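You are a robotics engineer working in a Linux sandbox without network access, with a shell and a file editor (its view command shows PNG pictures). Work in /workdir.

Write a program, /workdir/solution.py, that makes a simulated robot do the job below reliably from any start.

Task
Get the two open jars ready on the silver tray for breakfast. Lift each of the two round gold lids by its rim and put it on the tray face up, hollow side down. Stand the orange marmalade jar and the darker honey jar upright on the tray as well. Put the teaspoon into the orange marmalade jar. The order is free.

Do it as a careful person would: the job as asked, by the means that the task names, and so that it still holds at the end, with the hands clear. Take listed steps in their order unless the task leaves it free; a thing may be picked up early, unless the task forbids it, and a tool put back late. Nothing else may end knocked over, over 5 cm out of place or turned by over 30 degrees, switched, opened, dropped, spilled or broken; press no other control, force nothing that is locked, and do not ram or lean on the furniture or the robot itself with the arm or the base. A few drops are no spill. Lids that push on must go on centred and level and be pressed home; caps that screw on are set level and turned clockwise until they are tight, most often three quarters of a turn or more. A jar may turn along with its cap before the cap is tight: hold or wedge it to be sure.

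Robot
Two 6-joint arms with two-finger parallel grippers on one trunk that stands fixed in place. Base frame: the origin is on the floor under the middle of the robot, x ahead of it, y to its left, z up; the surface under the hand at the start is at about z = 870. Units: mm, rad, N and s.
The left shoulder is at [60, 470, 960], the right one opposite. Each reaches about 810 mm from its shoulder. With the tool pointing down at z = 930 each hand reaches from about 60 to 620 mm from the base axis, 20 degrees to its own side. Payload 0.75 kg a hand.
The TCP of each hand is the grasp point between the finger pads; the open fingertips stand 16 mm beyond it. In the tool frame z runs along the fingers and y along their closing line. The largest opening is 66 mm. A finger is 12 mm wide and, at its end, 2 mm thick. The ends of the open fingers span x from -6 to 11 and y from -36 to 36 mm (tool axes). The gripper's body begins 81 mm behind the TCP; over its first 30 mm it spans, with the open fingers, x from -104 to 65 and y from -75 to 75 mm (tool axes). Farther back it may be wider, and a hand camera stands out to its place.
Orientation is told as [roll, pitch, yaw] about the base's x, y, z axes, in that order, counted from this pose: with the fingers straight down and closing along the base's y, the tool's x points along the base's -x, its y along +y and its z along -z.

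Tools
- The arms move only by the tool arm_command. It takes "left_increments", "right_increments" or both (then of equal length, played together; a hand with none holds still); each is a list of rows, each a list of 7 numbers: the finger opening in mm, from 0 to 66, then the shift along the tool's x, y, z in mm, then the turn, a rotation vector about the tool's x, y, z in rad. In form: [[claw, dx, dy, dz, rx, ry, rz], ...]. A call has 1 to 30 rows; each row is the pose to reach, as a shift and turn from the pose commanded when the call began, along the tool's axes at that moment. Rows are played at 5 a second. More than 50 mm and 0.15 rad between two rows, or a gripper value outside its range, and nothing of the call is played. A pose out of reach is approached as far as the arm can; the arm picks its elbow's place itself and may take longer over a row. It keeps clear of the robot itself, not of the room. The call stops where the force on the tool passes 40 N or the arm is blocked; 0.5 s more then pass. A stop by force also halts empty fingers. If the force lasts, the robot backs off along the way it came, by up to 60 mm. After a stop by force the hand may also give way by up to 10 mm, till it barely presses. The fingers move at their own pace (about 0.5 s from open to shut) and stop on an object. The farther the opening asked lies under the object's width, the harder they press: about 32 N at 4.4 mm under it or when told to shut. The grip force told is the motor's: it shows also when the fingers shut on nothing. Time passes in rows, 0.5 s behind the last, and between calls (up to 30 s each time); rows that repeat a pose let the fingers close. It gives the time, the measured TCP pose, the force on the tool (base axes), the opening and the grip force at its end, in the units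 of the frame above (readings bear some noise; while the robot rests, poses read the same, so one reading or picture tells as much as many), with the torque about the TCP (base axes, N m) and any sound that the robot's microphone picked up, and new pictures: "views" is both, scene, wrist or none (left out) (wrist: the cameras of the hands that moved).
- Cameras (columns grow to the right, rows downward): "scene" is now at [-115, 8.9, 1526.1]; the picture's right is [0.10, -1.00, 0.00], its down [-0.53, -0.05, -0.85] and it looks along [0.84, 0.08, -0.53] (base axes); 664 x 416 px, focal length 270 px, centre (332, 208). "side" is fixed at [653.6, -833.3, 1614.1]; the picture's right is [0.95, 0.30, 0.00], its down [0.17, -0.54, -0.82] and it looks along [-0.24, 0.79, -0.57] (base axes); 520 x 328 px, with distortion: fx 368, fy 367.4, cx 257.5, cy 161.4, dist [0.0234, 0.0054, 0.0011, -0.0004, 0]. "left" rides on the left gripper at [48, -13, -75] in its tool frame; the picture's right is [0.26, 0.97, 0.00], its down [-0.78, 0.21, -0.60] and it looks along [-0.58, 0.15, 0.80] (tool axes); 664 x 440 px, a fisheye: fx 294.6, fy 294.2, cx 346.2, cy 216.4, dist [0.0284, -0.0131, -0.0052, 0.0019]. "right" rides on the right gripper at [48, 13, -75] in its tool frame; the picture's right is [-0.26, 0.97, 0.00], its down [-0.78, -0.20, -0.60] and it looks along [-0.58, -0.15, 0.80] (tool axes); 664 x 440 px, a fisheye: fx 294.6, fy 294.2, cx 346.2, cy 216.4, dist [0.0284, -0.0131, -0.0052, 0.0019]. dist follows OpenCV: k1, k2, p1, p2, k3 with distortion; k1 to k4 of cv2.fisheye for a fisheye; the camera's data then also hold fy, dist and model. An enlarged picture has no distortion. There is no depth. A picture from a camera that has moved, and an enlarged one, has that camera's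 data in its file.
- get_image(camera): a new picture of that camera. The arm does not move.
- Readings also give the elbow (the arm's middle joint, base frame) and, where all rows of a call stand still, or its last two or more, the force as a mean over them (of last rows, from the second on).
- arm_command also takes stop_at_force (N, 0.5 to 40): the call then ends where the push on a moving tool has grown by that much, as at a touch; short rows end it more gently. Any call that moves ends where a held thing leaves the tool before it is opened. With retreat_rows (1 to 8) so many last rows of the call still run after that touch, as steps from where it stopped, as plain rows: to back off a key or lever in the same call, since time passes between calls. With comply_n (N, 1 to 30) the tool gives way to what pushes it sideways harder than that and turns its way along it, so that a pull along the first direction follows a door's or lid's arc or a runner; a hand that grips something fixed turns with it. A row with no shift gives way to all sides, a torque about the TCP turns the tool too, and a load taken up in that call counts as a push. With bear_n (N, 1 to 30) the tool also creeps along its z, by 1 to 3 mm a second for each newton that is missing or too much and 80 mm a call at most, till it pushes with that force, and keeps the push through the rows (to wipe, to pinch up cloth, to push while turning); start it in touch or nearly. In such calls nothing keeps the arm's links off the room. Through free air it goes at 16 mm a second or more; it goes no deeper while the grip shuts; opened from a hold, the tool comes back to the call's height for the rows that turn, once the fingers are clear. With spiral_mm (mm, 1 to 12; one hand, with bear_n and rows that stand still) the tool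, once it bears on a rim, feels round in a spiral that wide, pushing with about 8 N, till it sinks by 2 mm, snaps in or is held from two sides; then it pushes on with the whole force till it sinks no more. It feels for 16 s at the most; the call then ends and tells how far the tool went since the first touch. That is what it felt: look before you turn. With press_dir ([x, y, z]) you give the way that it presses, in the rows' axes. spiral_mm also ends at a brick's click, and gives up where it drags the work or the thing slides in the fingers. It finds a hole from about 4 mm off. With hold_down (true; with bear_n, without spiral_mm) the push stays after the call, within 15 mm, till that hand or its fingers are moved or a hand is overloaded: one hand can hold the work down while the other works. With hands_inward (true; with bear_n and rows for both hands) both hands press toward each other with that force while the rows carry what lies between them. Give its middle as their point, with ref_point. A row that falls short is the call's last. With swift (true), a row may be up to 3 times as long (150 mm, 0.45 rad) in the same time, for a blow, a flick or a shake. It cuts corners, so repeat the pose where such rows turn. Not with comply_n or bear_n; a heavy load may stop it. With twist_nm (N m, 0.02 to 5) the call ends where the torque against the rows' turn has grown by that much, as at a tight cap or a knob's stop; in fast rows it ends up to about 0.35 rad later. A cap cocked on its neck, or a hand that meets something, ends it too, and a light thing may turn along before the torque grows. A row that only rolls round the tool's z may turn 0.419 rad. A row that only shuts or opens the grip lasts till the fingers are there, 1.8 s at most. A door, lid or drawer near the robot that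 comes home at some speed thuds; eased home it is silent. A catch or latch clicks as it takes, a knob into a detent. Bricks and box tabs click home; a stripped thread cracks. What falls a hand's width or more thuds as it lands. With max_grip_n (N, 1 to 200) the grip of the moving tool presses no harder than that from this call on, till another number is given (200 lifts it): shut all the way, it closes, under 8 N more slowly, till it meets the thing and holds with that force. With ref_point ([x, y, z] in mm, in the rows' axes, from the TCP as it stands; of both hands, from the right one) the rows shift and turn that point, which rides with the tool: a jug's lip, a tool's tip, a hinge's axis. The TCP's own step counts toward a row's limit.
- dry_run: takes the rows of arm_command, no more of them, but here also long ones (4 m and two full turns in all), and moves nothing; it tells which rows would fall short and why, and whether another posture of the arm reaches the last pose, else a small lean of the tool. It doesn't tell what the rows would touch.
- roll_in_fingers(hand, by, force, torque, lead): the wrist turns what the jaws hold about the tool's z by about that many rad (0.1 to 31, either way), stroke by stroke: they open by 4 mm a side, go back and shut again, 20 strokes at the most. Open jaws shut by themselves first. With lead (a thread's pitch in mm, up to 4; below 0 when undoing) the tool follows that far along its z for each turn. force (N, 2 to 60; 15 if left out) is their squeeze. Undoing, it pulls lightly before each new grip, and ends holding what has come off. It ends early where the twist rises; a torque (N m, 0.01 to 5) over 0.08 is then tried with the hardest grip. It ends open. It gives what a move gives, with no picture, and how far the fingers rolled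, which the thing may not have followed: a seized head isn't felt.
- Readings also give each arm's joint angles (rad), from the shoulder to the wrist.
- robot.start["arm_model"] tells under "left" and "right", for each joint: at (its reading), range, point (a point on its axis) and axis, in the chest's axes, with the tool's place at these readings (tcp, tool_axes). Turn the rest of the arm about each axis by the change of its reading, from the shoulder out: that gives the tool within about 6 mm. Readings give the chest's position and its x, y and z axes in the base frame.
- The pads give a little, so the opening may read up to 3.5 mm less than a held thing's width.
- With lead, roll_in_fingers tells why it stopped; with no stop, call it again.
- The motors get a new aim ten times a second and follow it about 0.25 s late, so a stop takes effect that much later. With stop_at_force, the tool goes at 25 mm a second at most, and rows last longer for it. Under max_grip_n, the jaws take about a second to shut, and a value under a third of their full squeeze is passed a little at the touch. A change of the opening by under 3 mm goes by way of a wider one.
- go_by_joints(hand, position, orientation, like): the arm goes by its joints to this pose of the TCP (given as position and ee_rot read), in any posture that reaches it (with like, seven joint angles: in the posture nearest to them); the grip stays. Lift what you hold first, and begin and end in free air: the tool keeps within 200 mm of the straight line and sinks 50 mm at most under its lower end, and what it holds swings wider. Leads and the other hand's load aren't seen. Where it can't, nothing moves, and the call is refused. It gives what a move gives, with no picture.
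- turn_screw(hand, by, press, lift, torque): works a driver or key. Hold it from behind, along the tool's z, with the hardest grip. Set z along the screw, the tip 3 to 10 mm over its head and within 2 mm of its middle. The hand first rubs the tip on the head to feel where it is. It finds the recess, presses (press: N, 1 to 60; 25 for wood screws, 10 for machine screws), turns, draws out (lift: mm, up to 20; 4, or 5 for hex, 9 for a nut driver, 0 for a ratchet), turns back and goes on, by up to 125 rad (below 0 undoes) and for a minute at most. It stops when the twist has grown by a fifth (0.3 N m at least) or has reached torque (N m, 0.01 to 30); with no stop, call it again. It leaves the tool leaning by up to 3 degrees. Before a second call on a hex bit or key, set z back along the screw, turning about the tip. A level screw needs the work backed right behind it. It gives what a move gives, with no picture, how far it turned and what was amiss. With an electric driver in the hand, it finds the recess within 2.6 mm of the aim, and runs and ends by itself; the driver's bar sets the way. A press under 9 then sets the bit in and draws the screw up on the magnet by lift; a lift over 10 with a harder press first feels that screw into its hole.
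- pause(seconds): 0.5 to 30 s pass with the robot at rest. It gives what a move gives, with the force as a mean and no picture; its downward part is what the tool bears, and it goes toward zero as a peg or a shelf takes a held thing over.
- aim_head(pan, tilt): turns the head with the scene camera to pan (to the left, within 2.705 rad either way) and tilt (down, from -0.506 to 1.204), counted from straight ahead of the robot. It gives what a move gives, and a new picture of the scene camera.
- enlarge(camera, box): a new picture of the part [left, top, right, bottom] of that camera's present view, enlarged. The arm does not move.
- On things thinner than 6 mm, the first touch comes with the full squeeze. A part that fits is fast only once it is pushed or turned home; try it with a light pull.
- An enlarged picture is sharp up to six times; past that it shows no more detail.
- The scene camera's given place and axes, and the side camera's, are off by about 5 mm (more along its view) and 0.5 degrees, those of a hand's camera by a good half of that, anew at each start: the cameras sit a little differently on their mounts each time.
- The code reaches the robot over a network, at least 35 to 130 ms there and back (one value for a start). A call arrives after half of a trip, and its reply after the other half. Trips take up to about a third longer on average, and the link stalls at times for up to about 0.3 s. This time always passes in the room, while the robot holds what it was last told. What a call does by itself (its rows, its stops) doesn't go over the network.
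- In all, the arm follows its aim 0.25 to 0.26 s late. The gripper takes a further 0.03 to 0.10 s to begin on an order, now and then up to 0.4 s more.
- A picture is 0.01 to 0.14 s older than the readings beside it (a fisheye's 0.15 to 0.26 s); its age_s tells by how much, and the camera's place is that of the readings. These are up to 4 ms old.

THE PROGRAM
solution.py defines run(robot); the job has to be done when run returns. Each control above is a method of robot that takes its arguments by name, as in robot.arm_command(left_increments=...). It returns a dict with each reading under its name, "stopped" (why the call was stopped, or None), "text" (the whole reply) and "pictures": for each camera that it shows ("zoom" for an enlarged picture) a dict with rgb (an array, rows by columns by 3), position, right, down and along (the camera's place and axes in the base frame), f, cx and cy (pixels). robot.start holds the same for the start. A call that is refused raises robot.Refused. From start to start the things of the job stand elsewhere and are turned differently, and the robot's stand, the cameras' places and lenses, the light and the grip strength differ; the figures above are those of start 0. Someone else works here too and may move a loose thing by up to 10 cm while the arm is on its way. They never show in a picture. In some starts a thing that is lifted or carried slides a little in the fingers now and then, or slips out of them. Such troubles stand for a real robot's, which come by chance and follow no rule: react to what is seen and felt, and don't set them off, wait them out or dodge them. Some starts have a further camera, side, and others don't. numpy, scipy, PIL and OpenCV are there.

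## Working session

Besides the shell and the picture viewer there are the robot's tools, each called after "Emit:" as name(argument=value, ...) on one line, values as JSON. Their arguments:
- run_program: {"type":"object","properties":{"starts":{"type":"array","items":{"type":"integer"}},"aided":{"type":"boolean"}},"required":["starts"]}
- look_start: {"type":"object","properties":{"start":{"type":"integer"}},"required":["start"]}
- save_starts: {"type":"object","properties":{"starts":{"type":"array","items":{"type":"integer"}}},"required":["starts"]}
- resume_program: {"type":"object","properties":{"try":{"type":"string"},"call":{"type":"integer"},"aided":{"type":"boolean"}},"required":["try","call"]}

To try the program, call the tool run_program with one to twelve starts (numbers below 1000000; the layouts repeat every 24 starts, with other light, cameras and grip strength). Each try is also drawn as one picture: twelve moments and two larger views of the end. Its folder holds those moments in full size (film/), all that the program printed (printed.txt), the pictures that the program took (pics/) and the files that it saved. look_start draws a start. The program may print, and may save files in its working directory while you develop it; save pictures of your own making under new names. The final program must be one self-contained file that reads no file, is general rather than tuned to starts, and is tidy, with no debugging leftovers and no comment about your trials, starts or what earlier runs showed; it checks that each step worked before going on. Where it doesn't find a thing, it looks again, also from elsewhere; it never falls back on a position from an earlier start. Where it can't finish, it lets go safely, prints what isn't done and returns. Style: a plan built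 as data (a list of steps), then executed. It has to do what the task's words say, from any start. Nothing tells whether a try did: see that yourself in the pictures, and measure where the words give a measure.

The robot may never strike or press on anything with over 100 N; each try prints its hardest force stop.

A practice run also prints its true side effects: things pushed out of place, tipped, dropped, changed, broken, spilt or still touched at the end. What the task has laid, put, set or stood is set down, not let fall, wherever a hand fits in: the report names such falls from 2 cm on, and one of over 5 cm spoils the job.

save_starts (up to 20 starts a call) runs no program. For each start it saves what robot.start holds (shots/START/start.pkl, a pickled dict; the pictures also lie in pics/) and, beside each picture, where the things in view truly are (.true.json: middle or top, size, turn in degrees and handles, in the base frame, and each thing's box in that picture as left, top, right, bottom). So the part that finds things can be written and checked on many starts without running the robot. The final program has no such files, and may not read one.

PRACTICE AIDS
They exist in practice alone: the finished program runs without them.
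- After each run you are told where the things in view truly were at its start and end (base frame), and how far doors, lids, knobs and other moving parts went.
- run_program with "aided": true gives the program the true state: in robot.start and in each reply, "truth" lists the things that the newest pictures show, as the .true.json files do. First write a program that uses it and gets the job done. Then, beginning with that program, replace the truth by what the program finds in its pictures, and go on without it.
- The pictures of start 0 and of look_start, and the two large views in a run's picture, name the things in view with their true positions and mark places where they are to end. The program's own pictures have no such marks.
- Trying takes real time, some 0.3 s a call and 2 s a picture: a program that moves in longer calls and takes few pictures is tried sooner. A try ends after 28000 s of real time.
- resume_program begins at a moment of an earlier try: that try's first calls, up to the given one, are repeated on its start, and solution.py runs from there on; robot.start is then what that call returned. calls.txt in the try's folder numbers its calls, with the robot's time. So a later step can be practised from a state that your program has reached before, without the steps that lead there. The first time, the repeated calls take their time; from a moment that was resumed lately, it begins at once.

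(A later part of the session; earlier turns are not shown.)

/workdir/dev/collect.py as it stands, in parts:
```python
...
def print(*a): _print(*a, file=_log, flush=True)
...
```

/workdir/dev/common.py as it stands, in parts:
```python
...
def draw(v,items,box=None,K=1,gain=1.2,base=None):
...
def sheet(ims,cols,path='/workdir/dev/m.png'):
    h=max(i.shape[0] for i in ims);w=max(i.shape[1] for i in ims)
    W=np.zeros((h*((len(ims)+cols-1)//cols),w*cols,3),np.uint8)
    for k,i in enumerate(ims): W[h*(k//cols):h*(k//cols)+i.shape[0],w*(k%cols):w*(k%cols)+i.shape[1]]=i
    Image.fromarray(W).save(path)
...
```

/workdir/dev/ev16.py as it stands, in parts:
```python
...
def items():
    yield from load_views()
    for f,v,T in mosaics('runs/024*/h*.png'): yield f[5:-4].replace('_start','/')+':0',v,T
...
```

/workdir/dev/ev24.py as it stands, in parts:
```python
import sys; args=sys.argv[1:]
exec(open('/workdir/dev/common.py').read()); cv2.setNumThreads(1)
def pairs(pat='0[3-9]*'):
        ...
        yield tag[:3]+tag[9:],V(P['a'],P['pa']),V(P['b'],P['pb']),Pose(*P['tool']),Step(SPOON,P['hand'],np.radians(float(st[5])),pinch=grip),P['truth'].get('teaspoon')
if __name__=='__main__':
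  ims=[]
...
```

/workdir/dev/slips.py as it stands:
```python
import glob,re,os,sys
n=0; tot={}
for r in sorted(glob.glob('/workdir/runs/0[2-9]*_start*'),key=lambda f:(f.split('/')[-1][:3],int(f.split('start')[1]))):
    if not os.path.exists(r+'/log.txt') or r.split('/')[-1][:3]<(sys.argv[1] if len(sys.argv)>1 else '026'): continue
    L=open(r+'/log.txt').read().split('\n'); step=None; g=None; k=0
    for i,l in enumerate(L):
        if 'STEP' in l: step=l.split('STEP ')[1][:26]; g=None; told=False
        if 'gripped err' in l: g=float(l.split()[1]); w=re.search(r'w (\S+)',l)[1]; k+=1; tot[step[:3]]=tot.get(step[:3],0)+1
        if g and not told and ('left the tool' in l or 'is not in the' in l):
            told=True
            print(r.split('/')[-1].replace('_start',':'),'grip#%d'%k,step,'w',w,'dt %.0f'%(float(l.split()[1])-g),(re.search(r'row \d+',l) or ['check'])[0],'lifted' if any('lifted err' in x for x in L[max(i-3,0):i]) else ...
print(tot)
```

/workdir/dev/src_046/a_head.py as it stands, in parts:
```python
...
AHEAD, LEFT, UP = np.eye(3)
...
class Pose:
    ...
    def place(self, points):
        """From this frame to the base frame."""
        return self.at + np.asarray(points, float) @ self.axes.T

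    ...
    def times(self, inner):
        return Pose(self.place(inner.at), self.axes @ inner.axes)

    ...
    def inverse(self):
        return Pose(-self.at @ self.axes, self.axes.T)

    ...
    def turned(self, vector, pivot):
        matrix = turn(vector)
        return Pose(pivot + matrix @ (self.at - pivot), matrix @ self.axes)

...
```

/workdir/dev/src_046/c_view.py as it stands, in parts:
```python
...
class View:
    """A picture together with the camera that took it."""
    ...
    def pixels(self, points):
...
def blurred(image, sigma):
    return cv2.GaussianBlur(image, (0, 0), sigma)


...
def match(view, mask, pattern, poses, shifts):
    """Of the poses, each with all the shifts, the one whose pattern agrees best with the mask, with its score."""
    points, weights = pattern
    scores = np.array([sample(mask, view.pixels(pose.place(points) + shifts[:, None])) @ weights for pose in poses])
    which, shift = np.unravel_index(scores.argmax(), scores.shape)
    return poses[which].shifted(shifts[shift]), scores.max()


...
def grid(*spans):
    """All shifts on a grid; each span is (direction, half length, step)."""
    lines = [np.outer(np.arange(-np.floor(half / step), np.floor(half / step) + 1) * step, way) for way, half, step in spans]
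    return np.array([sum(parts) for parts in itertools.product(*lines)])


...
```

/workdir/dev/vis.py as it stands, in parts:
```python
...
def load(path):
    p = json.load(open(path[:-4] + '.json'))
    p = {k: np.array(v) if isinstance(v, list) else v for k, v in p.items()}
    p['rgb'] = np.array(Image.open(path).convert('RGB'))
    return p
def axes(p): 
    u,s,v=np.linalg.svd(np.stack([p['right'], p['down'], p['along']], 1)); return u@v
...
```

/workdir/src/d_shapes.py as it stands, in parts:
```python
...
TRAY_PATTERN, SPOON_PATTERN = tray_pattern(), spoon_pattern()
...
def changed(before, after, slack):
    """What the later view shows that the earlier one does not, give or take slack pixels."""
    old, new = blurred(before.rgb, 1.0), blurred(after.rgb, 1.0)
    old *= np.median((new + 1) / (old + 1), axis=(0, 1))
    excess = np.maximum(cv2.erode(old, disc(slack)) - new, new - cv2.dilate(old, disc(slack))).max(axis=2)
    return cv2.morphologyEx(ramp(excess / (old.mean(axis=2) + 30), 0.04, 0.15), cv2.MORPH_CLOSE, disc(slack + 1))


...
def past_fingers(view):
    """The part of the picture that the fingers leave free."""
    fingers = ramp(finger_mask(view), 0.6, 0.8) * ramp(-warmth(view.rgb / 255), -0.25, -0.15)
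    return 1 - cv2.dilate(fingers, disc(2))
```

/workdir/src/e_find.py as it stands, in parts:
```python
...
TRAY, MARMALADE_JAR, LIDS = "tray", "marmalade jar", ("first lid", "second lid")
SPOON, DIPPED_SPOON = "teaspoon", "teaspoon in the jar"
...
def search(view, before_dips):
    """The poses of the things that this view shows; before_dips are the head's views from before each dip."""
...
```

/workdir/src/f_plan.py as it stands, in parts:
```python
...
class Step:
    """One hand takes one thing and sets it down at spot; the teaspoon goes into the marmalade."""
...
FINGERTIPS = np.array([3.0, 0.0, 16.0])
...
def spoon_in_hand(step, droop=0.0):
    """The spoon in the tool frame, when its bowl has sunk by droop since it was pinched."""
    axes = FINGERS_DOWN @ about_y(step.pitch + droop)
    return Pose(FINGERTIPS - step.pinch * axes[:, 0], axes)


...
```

```bash
cd /workdir && sed -i "s/if 'gripped err' in l:/if 'gripped err' in l and step:/" dev/slips.py && python dev/slips.py | grep -v "^04[0-2]:6[69]" | head -50; cat dev/exp_slip.py dev/exp_slip2.py | head -50
```

```text
033:12 grip#4 honey jar right 75 0.0 0 [ w 52.1 dt 4 row 7 
033:21 grip#5 teaspoon left -8 0.0 0.0 N w 7.1 dt 2 row 6 
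033:22 grip#2 marmalade jar left 55 0.0  w 54.8 dt 4 row 7 
033:22 grip#4 marmalade jar left 65 0.0  w 55.1 dt 8 row 17 lifted
039:62 grip#4 honey jar right 75 0.0 0 [ w 53.4 dt 7 row 15 lifted
039:69 grip#5 teaspoon left -8 0.0 0.0 N w 1.6 dt 9 check 
039:69 grip#6 teaspoon left -8 0.0 0.0 N w 1.7 dt 9 check 
039:69 grip#7 teaspoon left -8 0.0 0.0 N w 1.2 dt 9 check 
039:69 grip#8 teaspoon left -8 0.0 0.0 N w 1.4 dt 8 check 
045:76 grip#5 teaspoon left 0 0.0 0.0 No w 8.0 dt 4 row 11 
045:77 grip#5 teaspoon right 0 0.0 0.0 N w 8.0 dt 4 row 11 
045:82 grip#4 honey jar right 75 0.0 0 [ w 53.0 dt 4 row 7 
046:76 grip#1 teaspoon left 0 0.0 0.0 No w 7.6 dt 5 row 11 
047:73 grip#4 honey jar right 55 0.0 0 [ w 56.0 dt 4 row 7 
047:77 grip#1 marmalade jar left 65 0.0  w 54.6 dt 12 check 
048:73 grip#1 marmalade jar left 55 0.0  w 56.4 dt 4 row 7 
048:73 grip#3 marmalade jar left 65 0.0  w 54.6 dt 9 row 20 lifted
048:89 grip#4 marmalade jar left 75 0.0  w 54.8 dt 8 row 19 lifted
048:89 grip#5 marmalade jar left 65 0.0  w 53.4 dt 7 row 11 lifted
{'hon': 69, 'mar': 75, 'fir': 64, 'sec': 74, 'tea': 72}
def run(robot):
    _note_truth(robot.start['truth'])
    robot=_Spy(robot)
    hand=Arm(robot,'left'); hand.opening=0.0
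    hand.aim=skeleton('left', hand.joints - lag(hand.joints, 0, 0))[2]
    def shot(tag):
        r=robot.get_image(camera='left'); Image.fromarray(r['pictures']['left']['rgb']).save(tag+'_w.png')
        t=_truth(MARMALADE_JAR,hand.pose.at)
        print(tag,_STATE['t'],'w',hand.width,hand.pose.at,t['centre'],t['foot_top_z'],t['tilt'])
    shot('a')
    hand.note(robot.pause(seconds=1.0)); shot('b')
    for k in range(5):
        hand.load=1.0
        hand.rise(hand.pose.shifted(10*UP),10.0); shot('c%d'%k)
def run(robot):
    if robot.start.get('truth'): _note_truth(robot.start['truth'])
    robot=_Spy(robot)
    hand=Arm(robot,'left'); hand.opening=0.0
    hand.aim=skeleton('left', hand.joints - lag(hand.joints, 0, 0))[2]
    def shot(tag):
        r=robot.get_image(camera='left'); Image.fromarray(r['pictures']['left']['rgb']).save(tag+'_w.png')
        t=_truth(MARMALADE_JAR,hand.pose.at)
        print(tag,_STATE['t'],'w',hand.width,hand.pose.at,t['centre'],t['foot_top_z'],t['tilt'], _STATE['reply'].get('left_grip_force'))
    shot('a')
    r=robot.enlarge(camera='left',box=[200,150,500,400]); Image.fromarray(r['pictures']['zoom']['rgb']).save('a_z.png')
    base=hand.pose
    for k in range(6):
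        hand.load=1.0
        try: hand.rise(base.shifted((k+1)*8*UP),4.0)
        except Trouble as e: print(e)
        shot('c%d'%k)
```

```bash
cd /workdir && cat > dev/slides.py <<'EOF'
import glob,re,os,sys,collections
rows=[]
for r in sorted(glob.glob('/workdir/runs/0[3-9]*_start*'),key=lambda f:(f.split('/')[-1][:3],int(f.split('start')[1]))):
    if not os.path.exists(r+'/log.txt') or r.split('/')[-1][:3]<(sys.argv[1] if len(sys.argv)>1 else '033'): continue
    cur=None
    for l in open(r+'/log.txt'):
        if 'STEP' in l:
            s=l.split('STEP ')[1].split(); cur=dict(run=r.split('/')[-1].replace('_start',':'),name=s[0][:3],pitch=s[3]) if s[0]!='teaspoon' else None
        if cur is None: continue
        for k in ('gripped','lifted','carried'):
            if k+' err' in l:
                cur[k]=float(re.search(r'w (\S+)',l)[1]); cur[k+'_e']=float(re.search(r'err \[([^\]]*)\]',l)[1].split()[2])
                if k=='gripped': rows.append(cur)
            m=re.search('look '+k+r' true.*foot \[([\d.]+), ([\d.]+)\] tilt (\d+)',l)
            if m: cur[k+'_z']=(float(m[1])+float(m[2]))/2; cur[k+'_t']=int(m[3])
        if 'left the tool' in l or 'is not in the' in l: cur['slip']=1
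C=collections.Counter(); S=collections.Counter()
for c in rows: C[c['name'],c['pitch']]+=1; S[c['name'],c['pitch']]+=c.get('slip',0)
print({k:(S[k],C[k]) for k in sorted(C)})
nom={'hon':958,'mar':961.5,'fir':913,'sec':913}
for c in rows:
    if 'carried_z' in c and 'lifted_z' in c:
        a,b=c['lifted_z']-c['lifted_e']-nom[c['name']],c['carried_z']-c['carried_e']-nom[c['name']]
        if a<-4 or b-a<-5 or c['carried_t']>5 or abs(c['carried']-c['gripped'])>1.2: print(c['run'],c['name'],c['pitch'],'w',c['gripped'],c['lifted'],c['carried'],'dz %.0f %.0f'%(a,b),'tilt',c['lifted_t'],c['carried_t'])
EOF
python dev/slides.py | head -50
```

```text
{('fir', '25'): (0, 53), ('fir', '35'): (0, 11), ('hon', '45'): (0, 26), ('hon', '55'): (1, 9), ('hon', '65'): (0, 8), ('hon', '75'): (3, 26), ('mar', '45'): (0, 17), ('mar', '55'): (2, 17), ('mar', '65'): (4, 29), ('mar', '75'): (1, 12), ('sec', '12'): (0, 1), ('sec', '25'): (0, 52), ('sec', '35'): (0, 19), ('sec', '45'): (0, 2)}
033:2 hon 45 w 54.4 52.4 52.4 dz -3 -3 tilt 0 0
033:12 hon 55 w 52.7 51.5 51.5 dz -2 -2 tilt 0 0
038:48 mar 55 w 56.7 54.2 54.2 dz -4 -4 tilt 1 0
038:49 mar 55 w 56.6 54.3 54.3 dz -3 -2 tilt 0 0
038:49 hon 65 w 53.3 51.4 51.6 dz -2 -7 tilt 1 0
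038:50 hon 45 w 55.1 52.0 52.0 dz -4 -4 tilt 0 1
038:51 mar 45 w 56.7 53.8 53.8 dz -3 -5 tilt 0 1
038:52 hon 45 w 54.5 52.6 52.6 dz -3 -3 tilt 1 1
038:53 hon 45 w 54.6 53.4 53.4 dz -2 -1 tilt 0 0
038:53 mar 65 w 56.0 54.6 54.6 dz -2 -0 tilt 1 1
038:54 hon 45 w 53.9 51.6 51.6 dz -4 -3 tilt 1 1
038:55 hon 65 w 53.3 51.8 51.8 dz -3 -3 tilt 0 0
038:57 hon 45 w 55.4 51.6 51.6 dz -6 -12 tilt 1 2
038:58 mar 45 w 55.0 52.9 52.9 dz -2 -4 tilt 1 1
039:60 hon 45 w 54.0 52.8 52.8 dz -1 -2 tilt 1 1
039:64 mar 55 w 55.7 53.6 53.6 dz -3 1 tilt 1 1
039:66 mar 45 w 57.3 54.5 54.5 dz -4 -2 tilt 1 1
039:67 hon 45 w 54.6 53.2 53.0 dz -2 -1 tilt 0 0
039:68 mar 55 w 55.2 54.7 54.0 dz -1 -4 tilt 1 0
039:69 mar 65 w 55.2 53.4 53.4 dz -2 -3 tilt 0 0
039:71 hon 45 w 56.6 52.9 52.9 dz -5 -4 tilt 0 1
045:72 mar 55 w 54.9 53.8 53.2 dz -2 -11 tilt 0 1
045:72 hon 75 w 53.2 51.5 51.5 dz -4 -5 tilt 1 1
045:73 hon 55 w 55.5 53.5 53.4 dz -2 -2 tilt 1 0
045:74 hon 45 w 55.3 52.2 52.2 dz -4 -4 tilt 1 1
045:75 hon 55 w 55.0 53.1 53.1 dz -2 -1 tilt 1 1
045:75 mar 45 w 56.8 54.0 54.0 dz -4 -6 tilt 1 1
045:76 hon 45 w 54.1 52.6 52.6 dz -3 -3 tilt 1 1
045:77 mar 65 w 55.0 54.5 53.1 dz -1 -3 tilt 2 0
045:78 hon 45 w 53.4 51.5 51.5 dz -3 -2 tilt 1 1
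045:79 hon 75 w 53.1 51.9 51.9 dz -2 -2 tilt 1 0
045:80 hon 75 w 54.6 53.3 53.3 dz -2 -1 tilt 1 1
045:81 hon 45 w 55.2 51.6 51.6 dz -5 -6 tilt 0 0
045:82 mar 45 w 56.6 53.3 53.3 dz -5 -6 tilt 1 1
045:83 hon 55 w 54.0 52.4 52.4 dz -3 -4 tilt 1 0
047:73 mar 55 w 56.7 54.2 54.2 dz -3 -1 tilt 0 0
047:76 hon 45 w 54.2 52.5 52.3 dz -4 -4 tilt 1 1
047:82 mar 45 w 56.5 53.2 53.2 dz -4 -5 tilt 1 1
048:73 hon 45 w 54.6 51.7 51.7 dz -4 -4 tilt 0 1
048:76 hon 45 w 54.1 52.6 51.7 dz -3 -8 tilt 1 1
048:76 sec 25 w 59.0 59.0 59.3 dz 0 -6 tilt 0 2
048:84 hon 55 w 54.6 52.8 52.8 dz -2 -2 tilt 0 0
048:85 mar 55 w 55.7 54.3 54.3 dz -2 -2 tilt 0 1
048:86 mar 45 w 56.4 54.9 54.9 dz -2 -1 tilt 1 1
048:87 hon 45 w 54.7 53.4 53.4 dz -1 -2 tilt 0 0
048:91 mar 45 w 56.8 54.8 54.8 dz -3 -5 tilt 0 1
048:93 mar 55 w 56.2 53.3 53.3 dz -4 -4 tilt 1 1
```

```bash
cd /workdir && grep -h "aloft\|pair" runs/048_start*/log.txt | cut -c10-110 | paste - - | cut -c1-200 | sed 's/true \[[^]]*\]//g'; cat > dev/ev29.py <<'EOF'
import sys; args=sys.argv[1:]
exec(open('/workdir/dev/common.py').read()); cv2.setNumThreads(1)
def V(d): return View(dict(rgb=d['rgb'],f=d['f'][0],fy=d['f'][1],cx=d['c'][0],cy=d['c'][1],model=d['model'],dist=d['dist'],right=[1,0,0],down=[0,1,0],along=[0,0,1],position=[0,0,0]),Pose(*d['pose']))
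def cases(pat='0[4-9]*'):
    for f in sorted(glob.glob('/workdir/runs/%s/q*.pkl'%pat)):
        Q=pickle.load(open(f,'rb')); h,pitch,pinch,side=Q['step']
        for k in ('before','head','empty','held','empty2','held2'):
            if k in Q: Q[k]=V(Q[k])
        Q.update(step=Step(SPOON,h,pitch,side=side,pinch=pinch),jar=Pose(*Q['jar']),tool=Pose(*Q['tool']),scene={n:Pose(*p) for n,p in Q['scene'].items()})
        yield f.split('/')[-2].replace('_start',':'),Q
if __name__=='__main__':
  ims=[]
  for tag,Q in cases():
    b=Q['head']; u=b.pixels(Q['scene'][MARMALADE_JAR].place(190*UP)); box=(u[0]-65,u[1]-75,170,200)
    P=SPOON_PATTERN[0][SPOON_PATTERN[1]<0]; to=Q['scene'][MARMALADE_JAR].times(Q['jar'].inverse())
    it=[(to.times(Q['tool']).times(spoon_in_hand(Q['step'],d)).place(P),c) for d,c in ((0,(0,255,0)),(0.24,(255,0,255)))]
    ims+=[draw(b,[],box,1.5,1.2),draw(b,it,box,1.5,base=changed(Q['before'],b,1))]
    box=(240,215,170,200)
    ims+=[draw(Q['held2'],[],box,1.5,1),draw(Q['held2'],[],box,1.5,base=0.5+(changed(Q['empty2'],Q['held2'],3)-.5)*past_fingers(Q['empty2']))]
  sheet(ims,8)
EOF
python dev/ev29.py
```

```text
   aloft  foot [1054.0, 1077.0] tilt 4 yaw -152.0 z 1080	   pair 1.20 tilt 74 [ 3. -1. 16.]  foot [1011.0, 1152.0] tilt 75 yaw 160.0
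   aloft  foot [1057.0, 1074.0] tilt 1 yaw 89.0 z 1075	   pair 1.26 tilt 72 [ 3. -1. 16.]  foot [1013.0, 1154.0] tilt 73 yaw 155.0
   aloft  foot [1058.0, 1073.0] tilt 1 yaw -111.0 z 1075	   pair 1.27 tilt 73 [-3.   0.  16.2]  foot [1012.0, 1153.0] tilt 76 yaw -170.0
   aloft  foot [1057.0, 1074.0] tilt 2 yaw -96.0 z 1075	   pair 1.19 tilt 74 [ 3. -0. 16.]  foot [1011.0, 1153.0] tilt 77 yaw -167.0
   aloft  foot [1058.0, 1073.0] tilt 0 yaw 59.0 z 1075	   pair 1.19 tilt 73 [ 3.  1. 16.]  foot [1015.0, 1156.0] tilt 75 yaw 134.0
   aloft  foot [1052.0, 1074.0] tilt 3 yaw -107.0 z 1074	   pair 1.28 tilt 78 [ 5.9  0.  15.5]  foot [1020.0, 1163.0] tilt 86 yaw -132.0
   aloft  foot [1057.0, 1073.0] tilt 1 yaw 16.0 z 1073	   pair 1.09 tilt 72 [ 6.   1.  16.1]  foot [1017.0, 1157.0] tilt 75 yaw 134.0
   aloft  foot [1059.0, 1074.0] tilt 1 yaw -86.0 z 1078	   pair 1.24 tilt 73 [-0.  1. 16.]  foot [1010.0, 1151.0] tilt 74 yaw -180.0
   aloft  foot [1057.0, 1072.0] tilt 0 yaw 65.0 z 1074	   pair 1.21 tilt 77 [ 3.  1. 16.]  foot [1012.0, 1155.0] tilt 79 yaw 111.0
   aloft  foot [1059.0, 1074.0] tilt 3 yaw 116.0 z 1076	   pair 1.21 tilt 75 [ 0.   0.  16.1]  foot [1019.0, 1160.0] tilt 76 yaw 111.0
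```

View /workdir/dev/m.png

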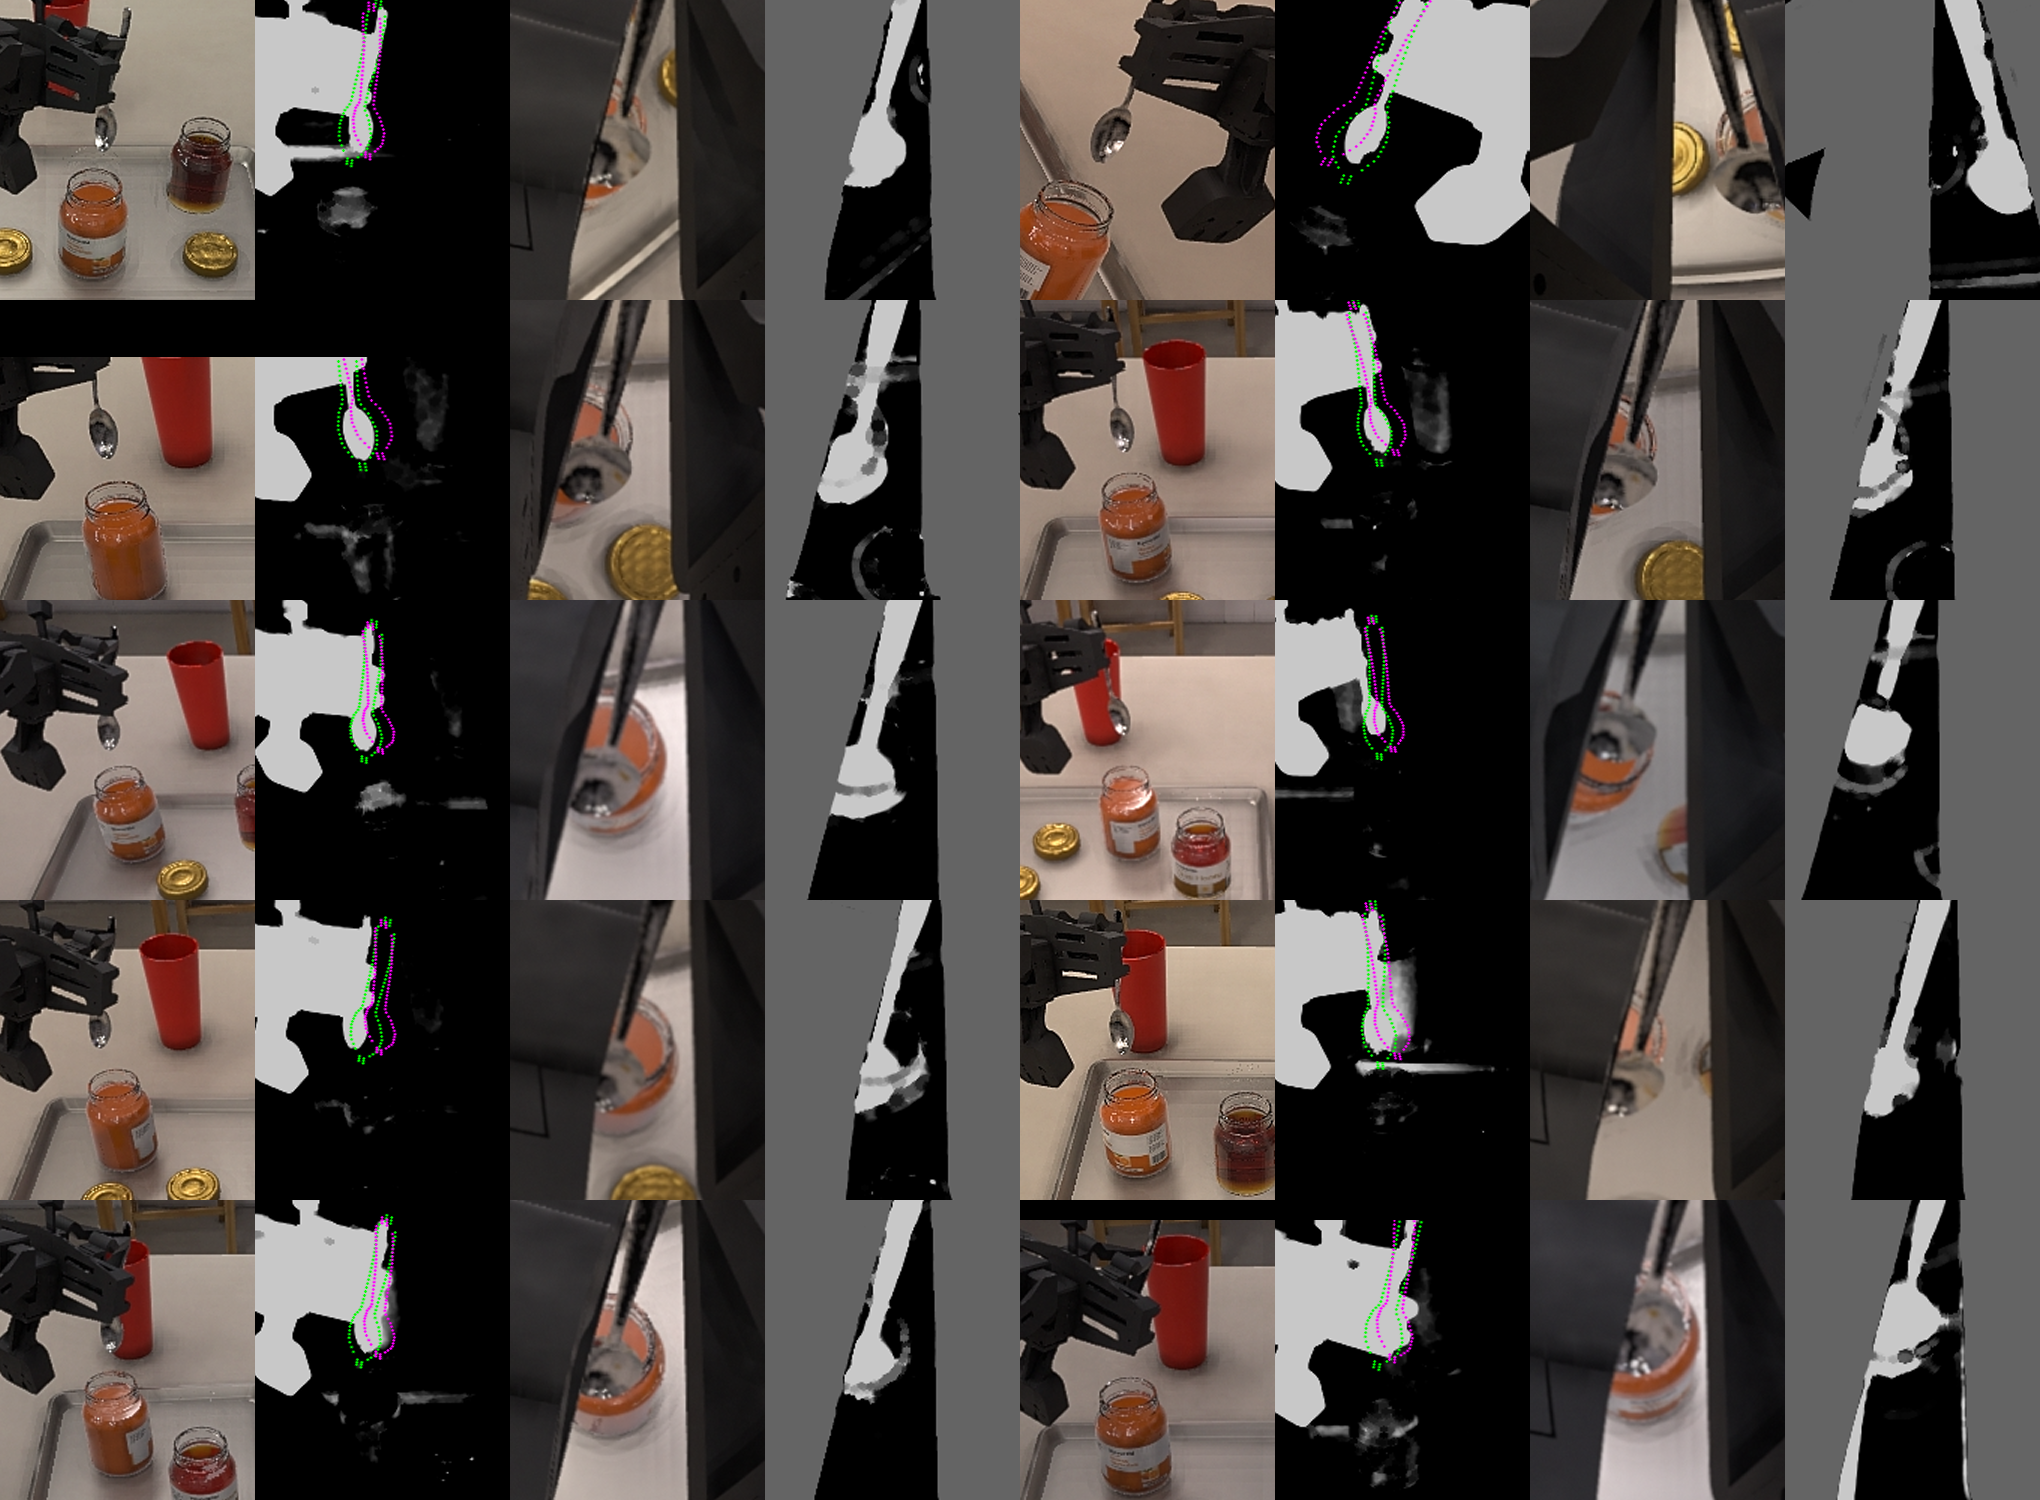

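```bash
cd /workdir && cat > dev/ev30.py <<'EOF'
import sys; sys.argv=['x']; __name__='x'
exec(open('/workdir/dev/ev29.py').read())
D=np.radians(np.arange(-12,31,3))
def prof(a,b,tool,step,slack):
    mask=blurred((2*changed(a,b,slack)-1)*past_fingers(a),1.0); out=[]
    for d in D:
        held=spoon_in_hand(step,d)
        poses=[tool.times(held.turned(angle*UP,FINGERTIPS)) for angle in np.arange(-0.06,0.07,0.03)]
        out.append(match(b,mask,SPOON_PATTERN,poses,grid((poses[2].axes[:,0],9,3),(tool.axes[:,1],2,1)))[1])
    return np.array(out)
print(' '*14,' '.join('%3d'%round(np.degrees(d)) for d in D))
for tag,Q in cases():
    for k,(a,b,t) in enumerate(((Q['empty'],Q['held'],Q['tool']),(Q['empty2'],Q['held2'],Pose(*Q['tool2'])))):
        p=prof(a,b,t,Q['step'],3)
        print(tag,k,'t%3d'%Q['truth']['teaspoon']['tilt'],' '.join('%3d'%round(100*(x-p.max())) for x in p),'%.2f'%p.max())
EOF
python dev/ev30.py
```

```text
               -12  -9  -6  -3   0   3   6   9  12  15  18  21  24  27  30
048:76 0 t 75 -28 -24 -17 -11  -6   0 -13 -21 -20 -21 -21 -27 -23 -22 -25 1.21
048:76 1 t 75 -34 -29 -22 -17  -9   0 -12 -25 -30 -34 -36 -40 -33 -31 -35 1.27
048:84 0 t 73 -35 -28 -20 -10   0 -17 -29 -28 -31 -33 -27 -27 -31 -27 -25 1.29
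048:84 1 t 73 -34 -27 -21 -12   0 -12 -29 -31 -34 -33 -28 -30 -27 -28 -25 1.31
048:85 0 t 76 -37 -31 -22 -10   0 -10 -25 -30 -34 -36 -27 -23 -22 -20 -16 1.28
048:85 1 t 76 -39 -32 -22 -12   0  -6 -27 -33 -34 -39 -33 -28 -27 -28 -28 1.32
048:86 0 t 77 -32 -28 -20 -10   0  -4 -18 -17 -20 -19  -8  -9  -7  -4  -5 1.14
048:86 1 t 77 -29 -26 -18 -10   0  -4 -14 -14 -14 -16 -15 -10  -9 -14  -8 1.15
048:87 0 t 75 -34 -27 -19 -11   0 -15 -17 -21 -23 -22 -13 -12 -10  -8  -9 1.19
048:87 1 t 75 -38 -32 -25 -17   0 -15 -30 -30 -34 -34 -28 -27 -25 -28 -27 1.34
048:88 0 t 86 -54 -50 -46 -39 -31 -25 -13   0  -2 -22 -33 -36 -40 -28 -24 1.28
048:88 1 t 86 -53 -48 -44 -34 -24 -21 -15   0 -13 -32 -36 -38 -28 -26 -27 1.26
048:90 0 t 75 -24 -19 -12  -1   0  -9 -10 -15 -11  -9  -4  -7  -6  -5  -8 1.10
048:90 1 t 75 -19 -14 -10  -3  -2 -16 -16 -12 -10  -8   0  -2  -1  -1  -4 1.05
048:91 0 t 74 -33 -24 -17 -10   0 -15 -20 -23 -24 -25 -21 -19 -18 -16 -16 1.24
048:91 1 t 74 -34 -27 -21 -13   0 -13 -23 -28 -29 -28 -25 -23 -21 -19 -18 1.27
048:92 0 t 79 -45 -37 -29 -18 -10   0  -1 -16 -20 -21 -22 -18 -17 -18 -14 1.20
048:92 1 t 79 -41 -38 -30 -24 -14  -5   0 -15 -23 -21 -20 -17 -15 -17 -15 1.22
048:93 0 t 76  -7 -10  -8  -3   0  -1 -18 -22 -26 -20 -13 -26 -26 -25 -26 1.21
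048:93 1 t 76 -12 -13 -10  -4  -1   0 -11 -14 -20 -25 -28 -29 -30 -33 -33 1.25
```

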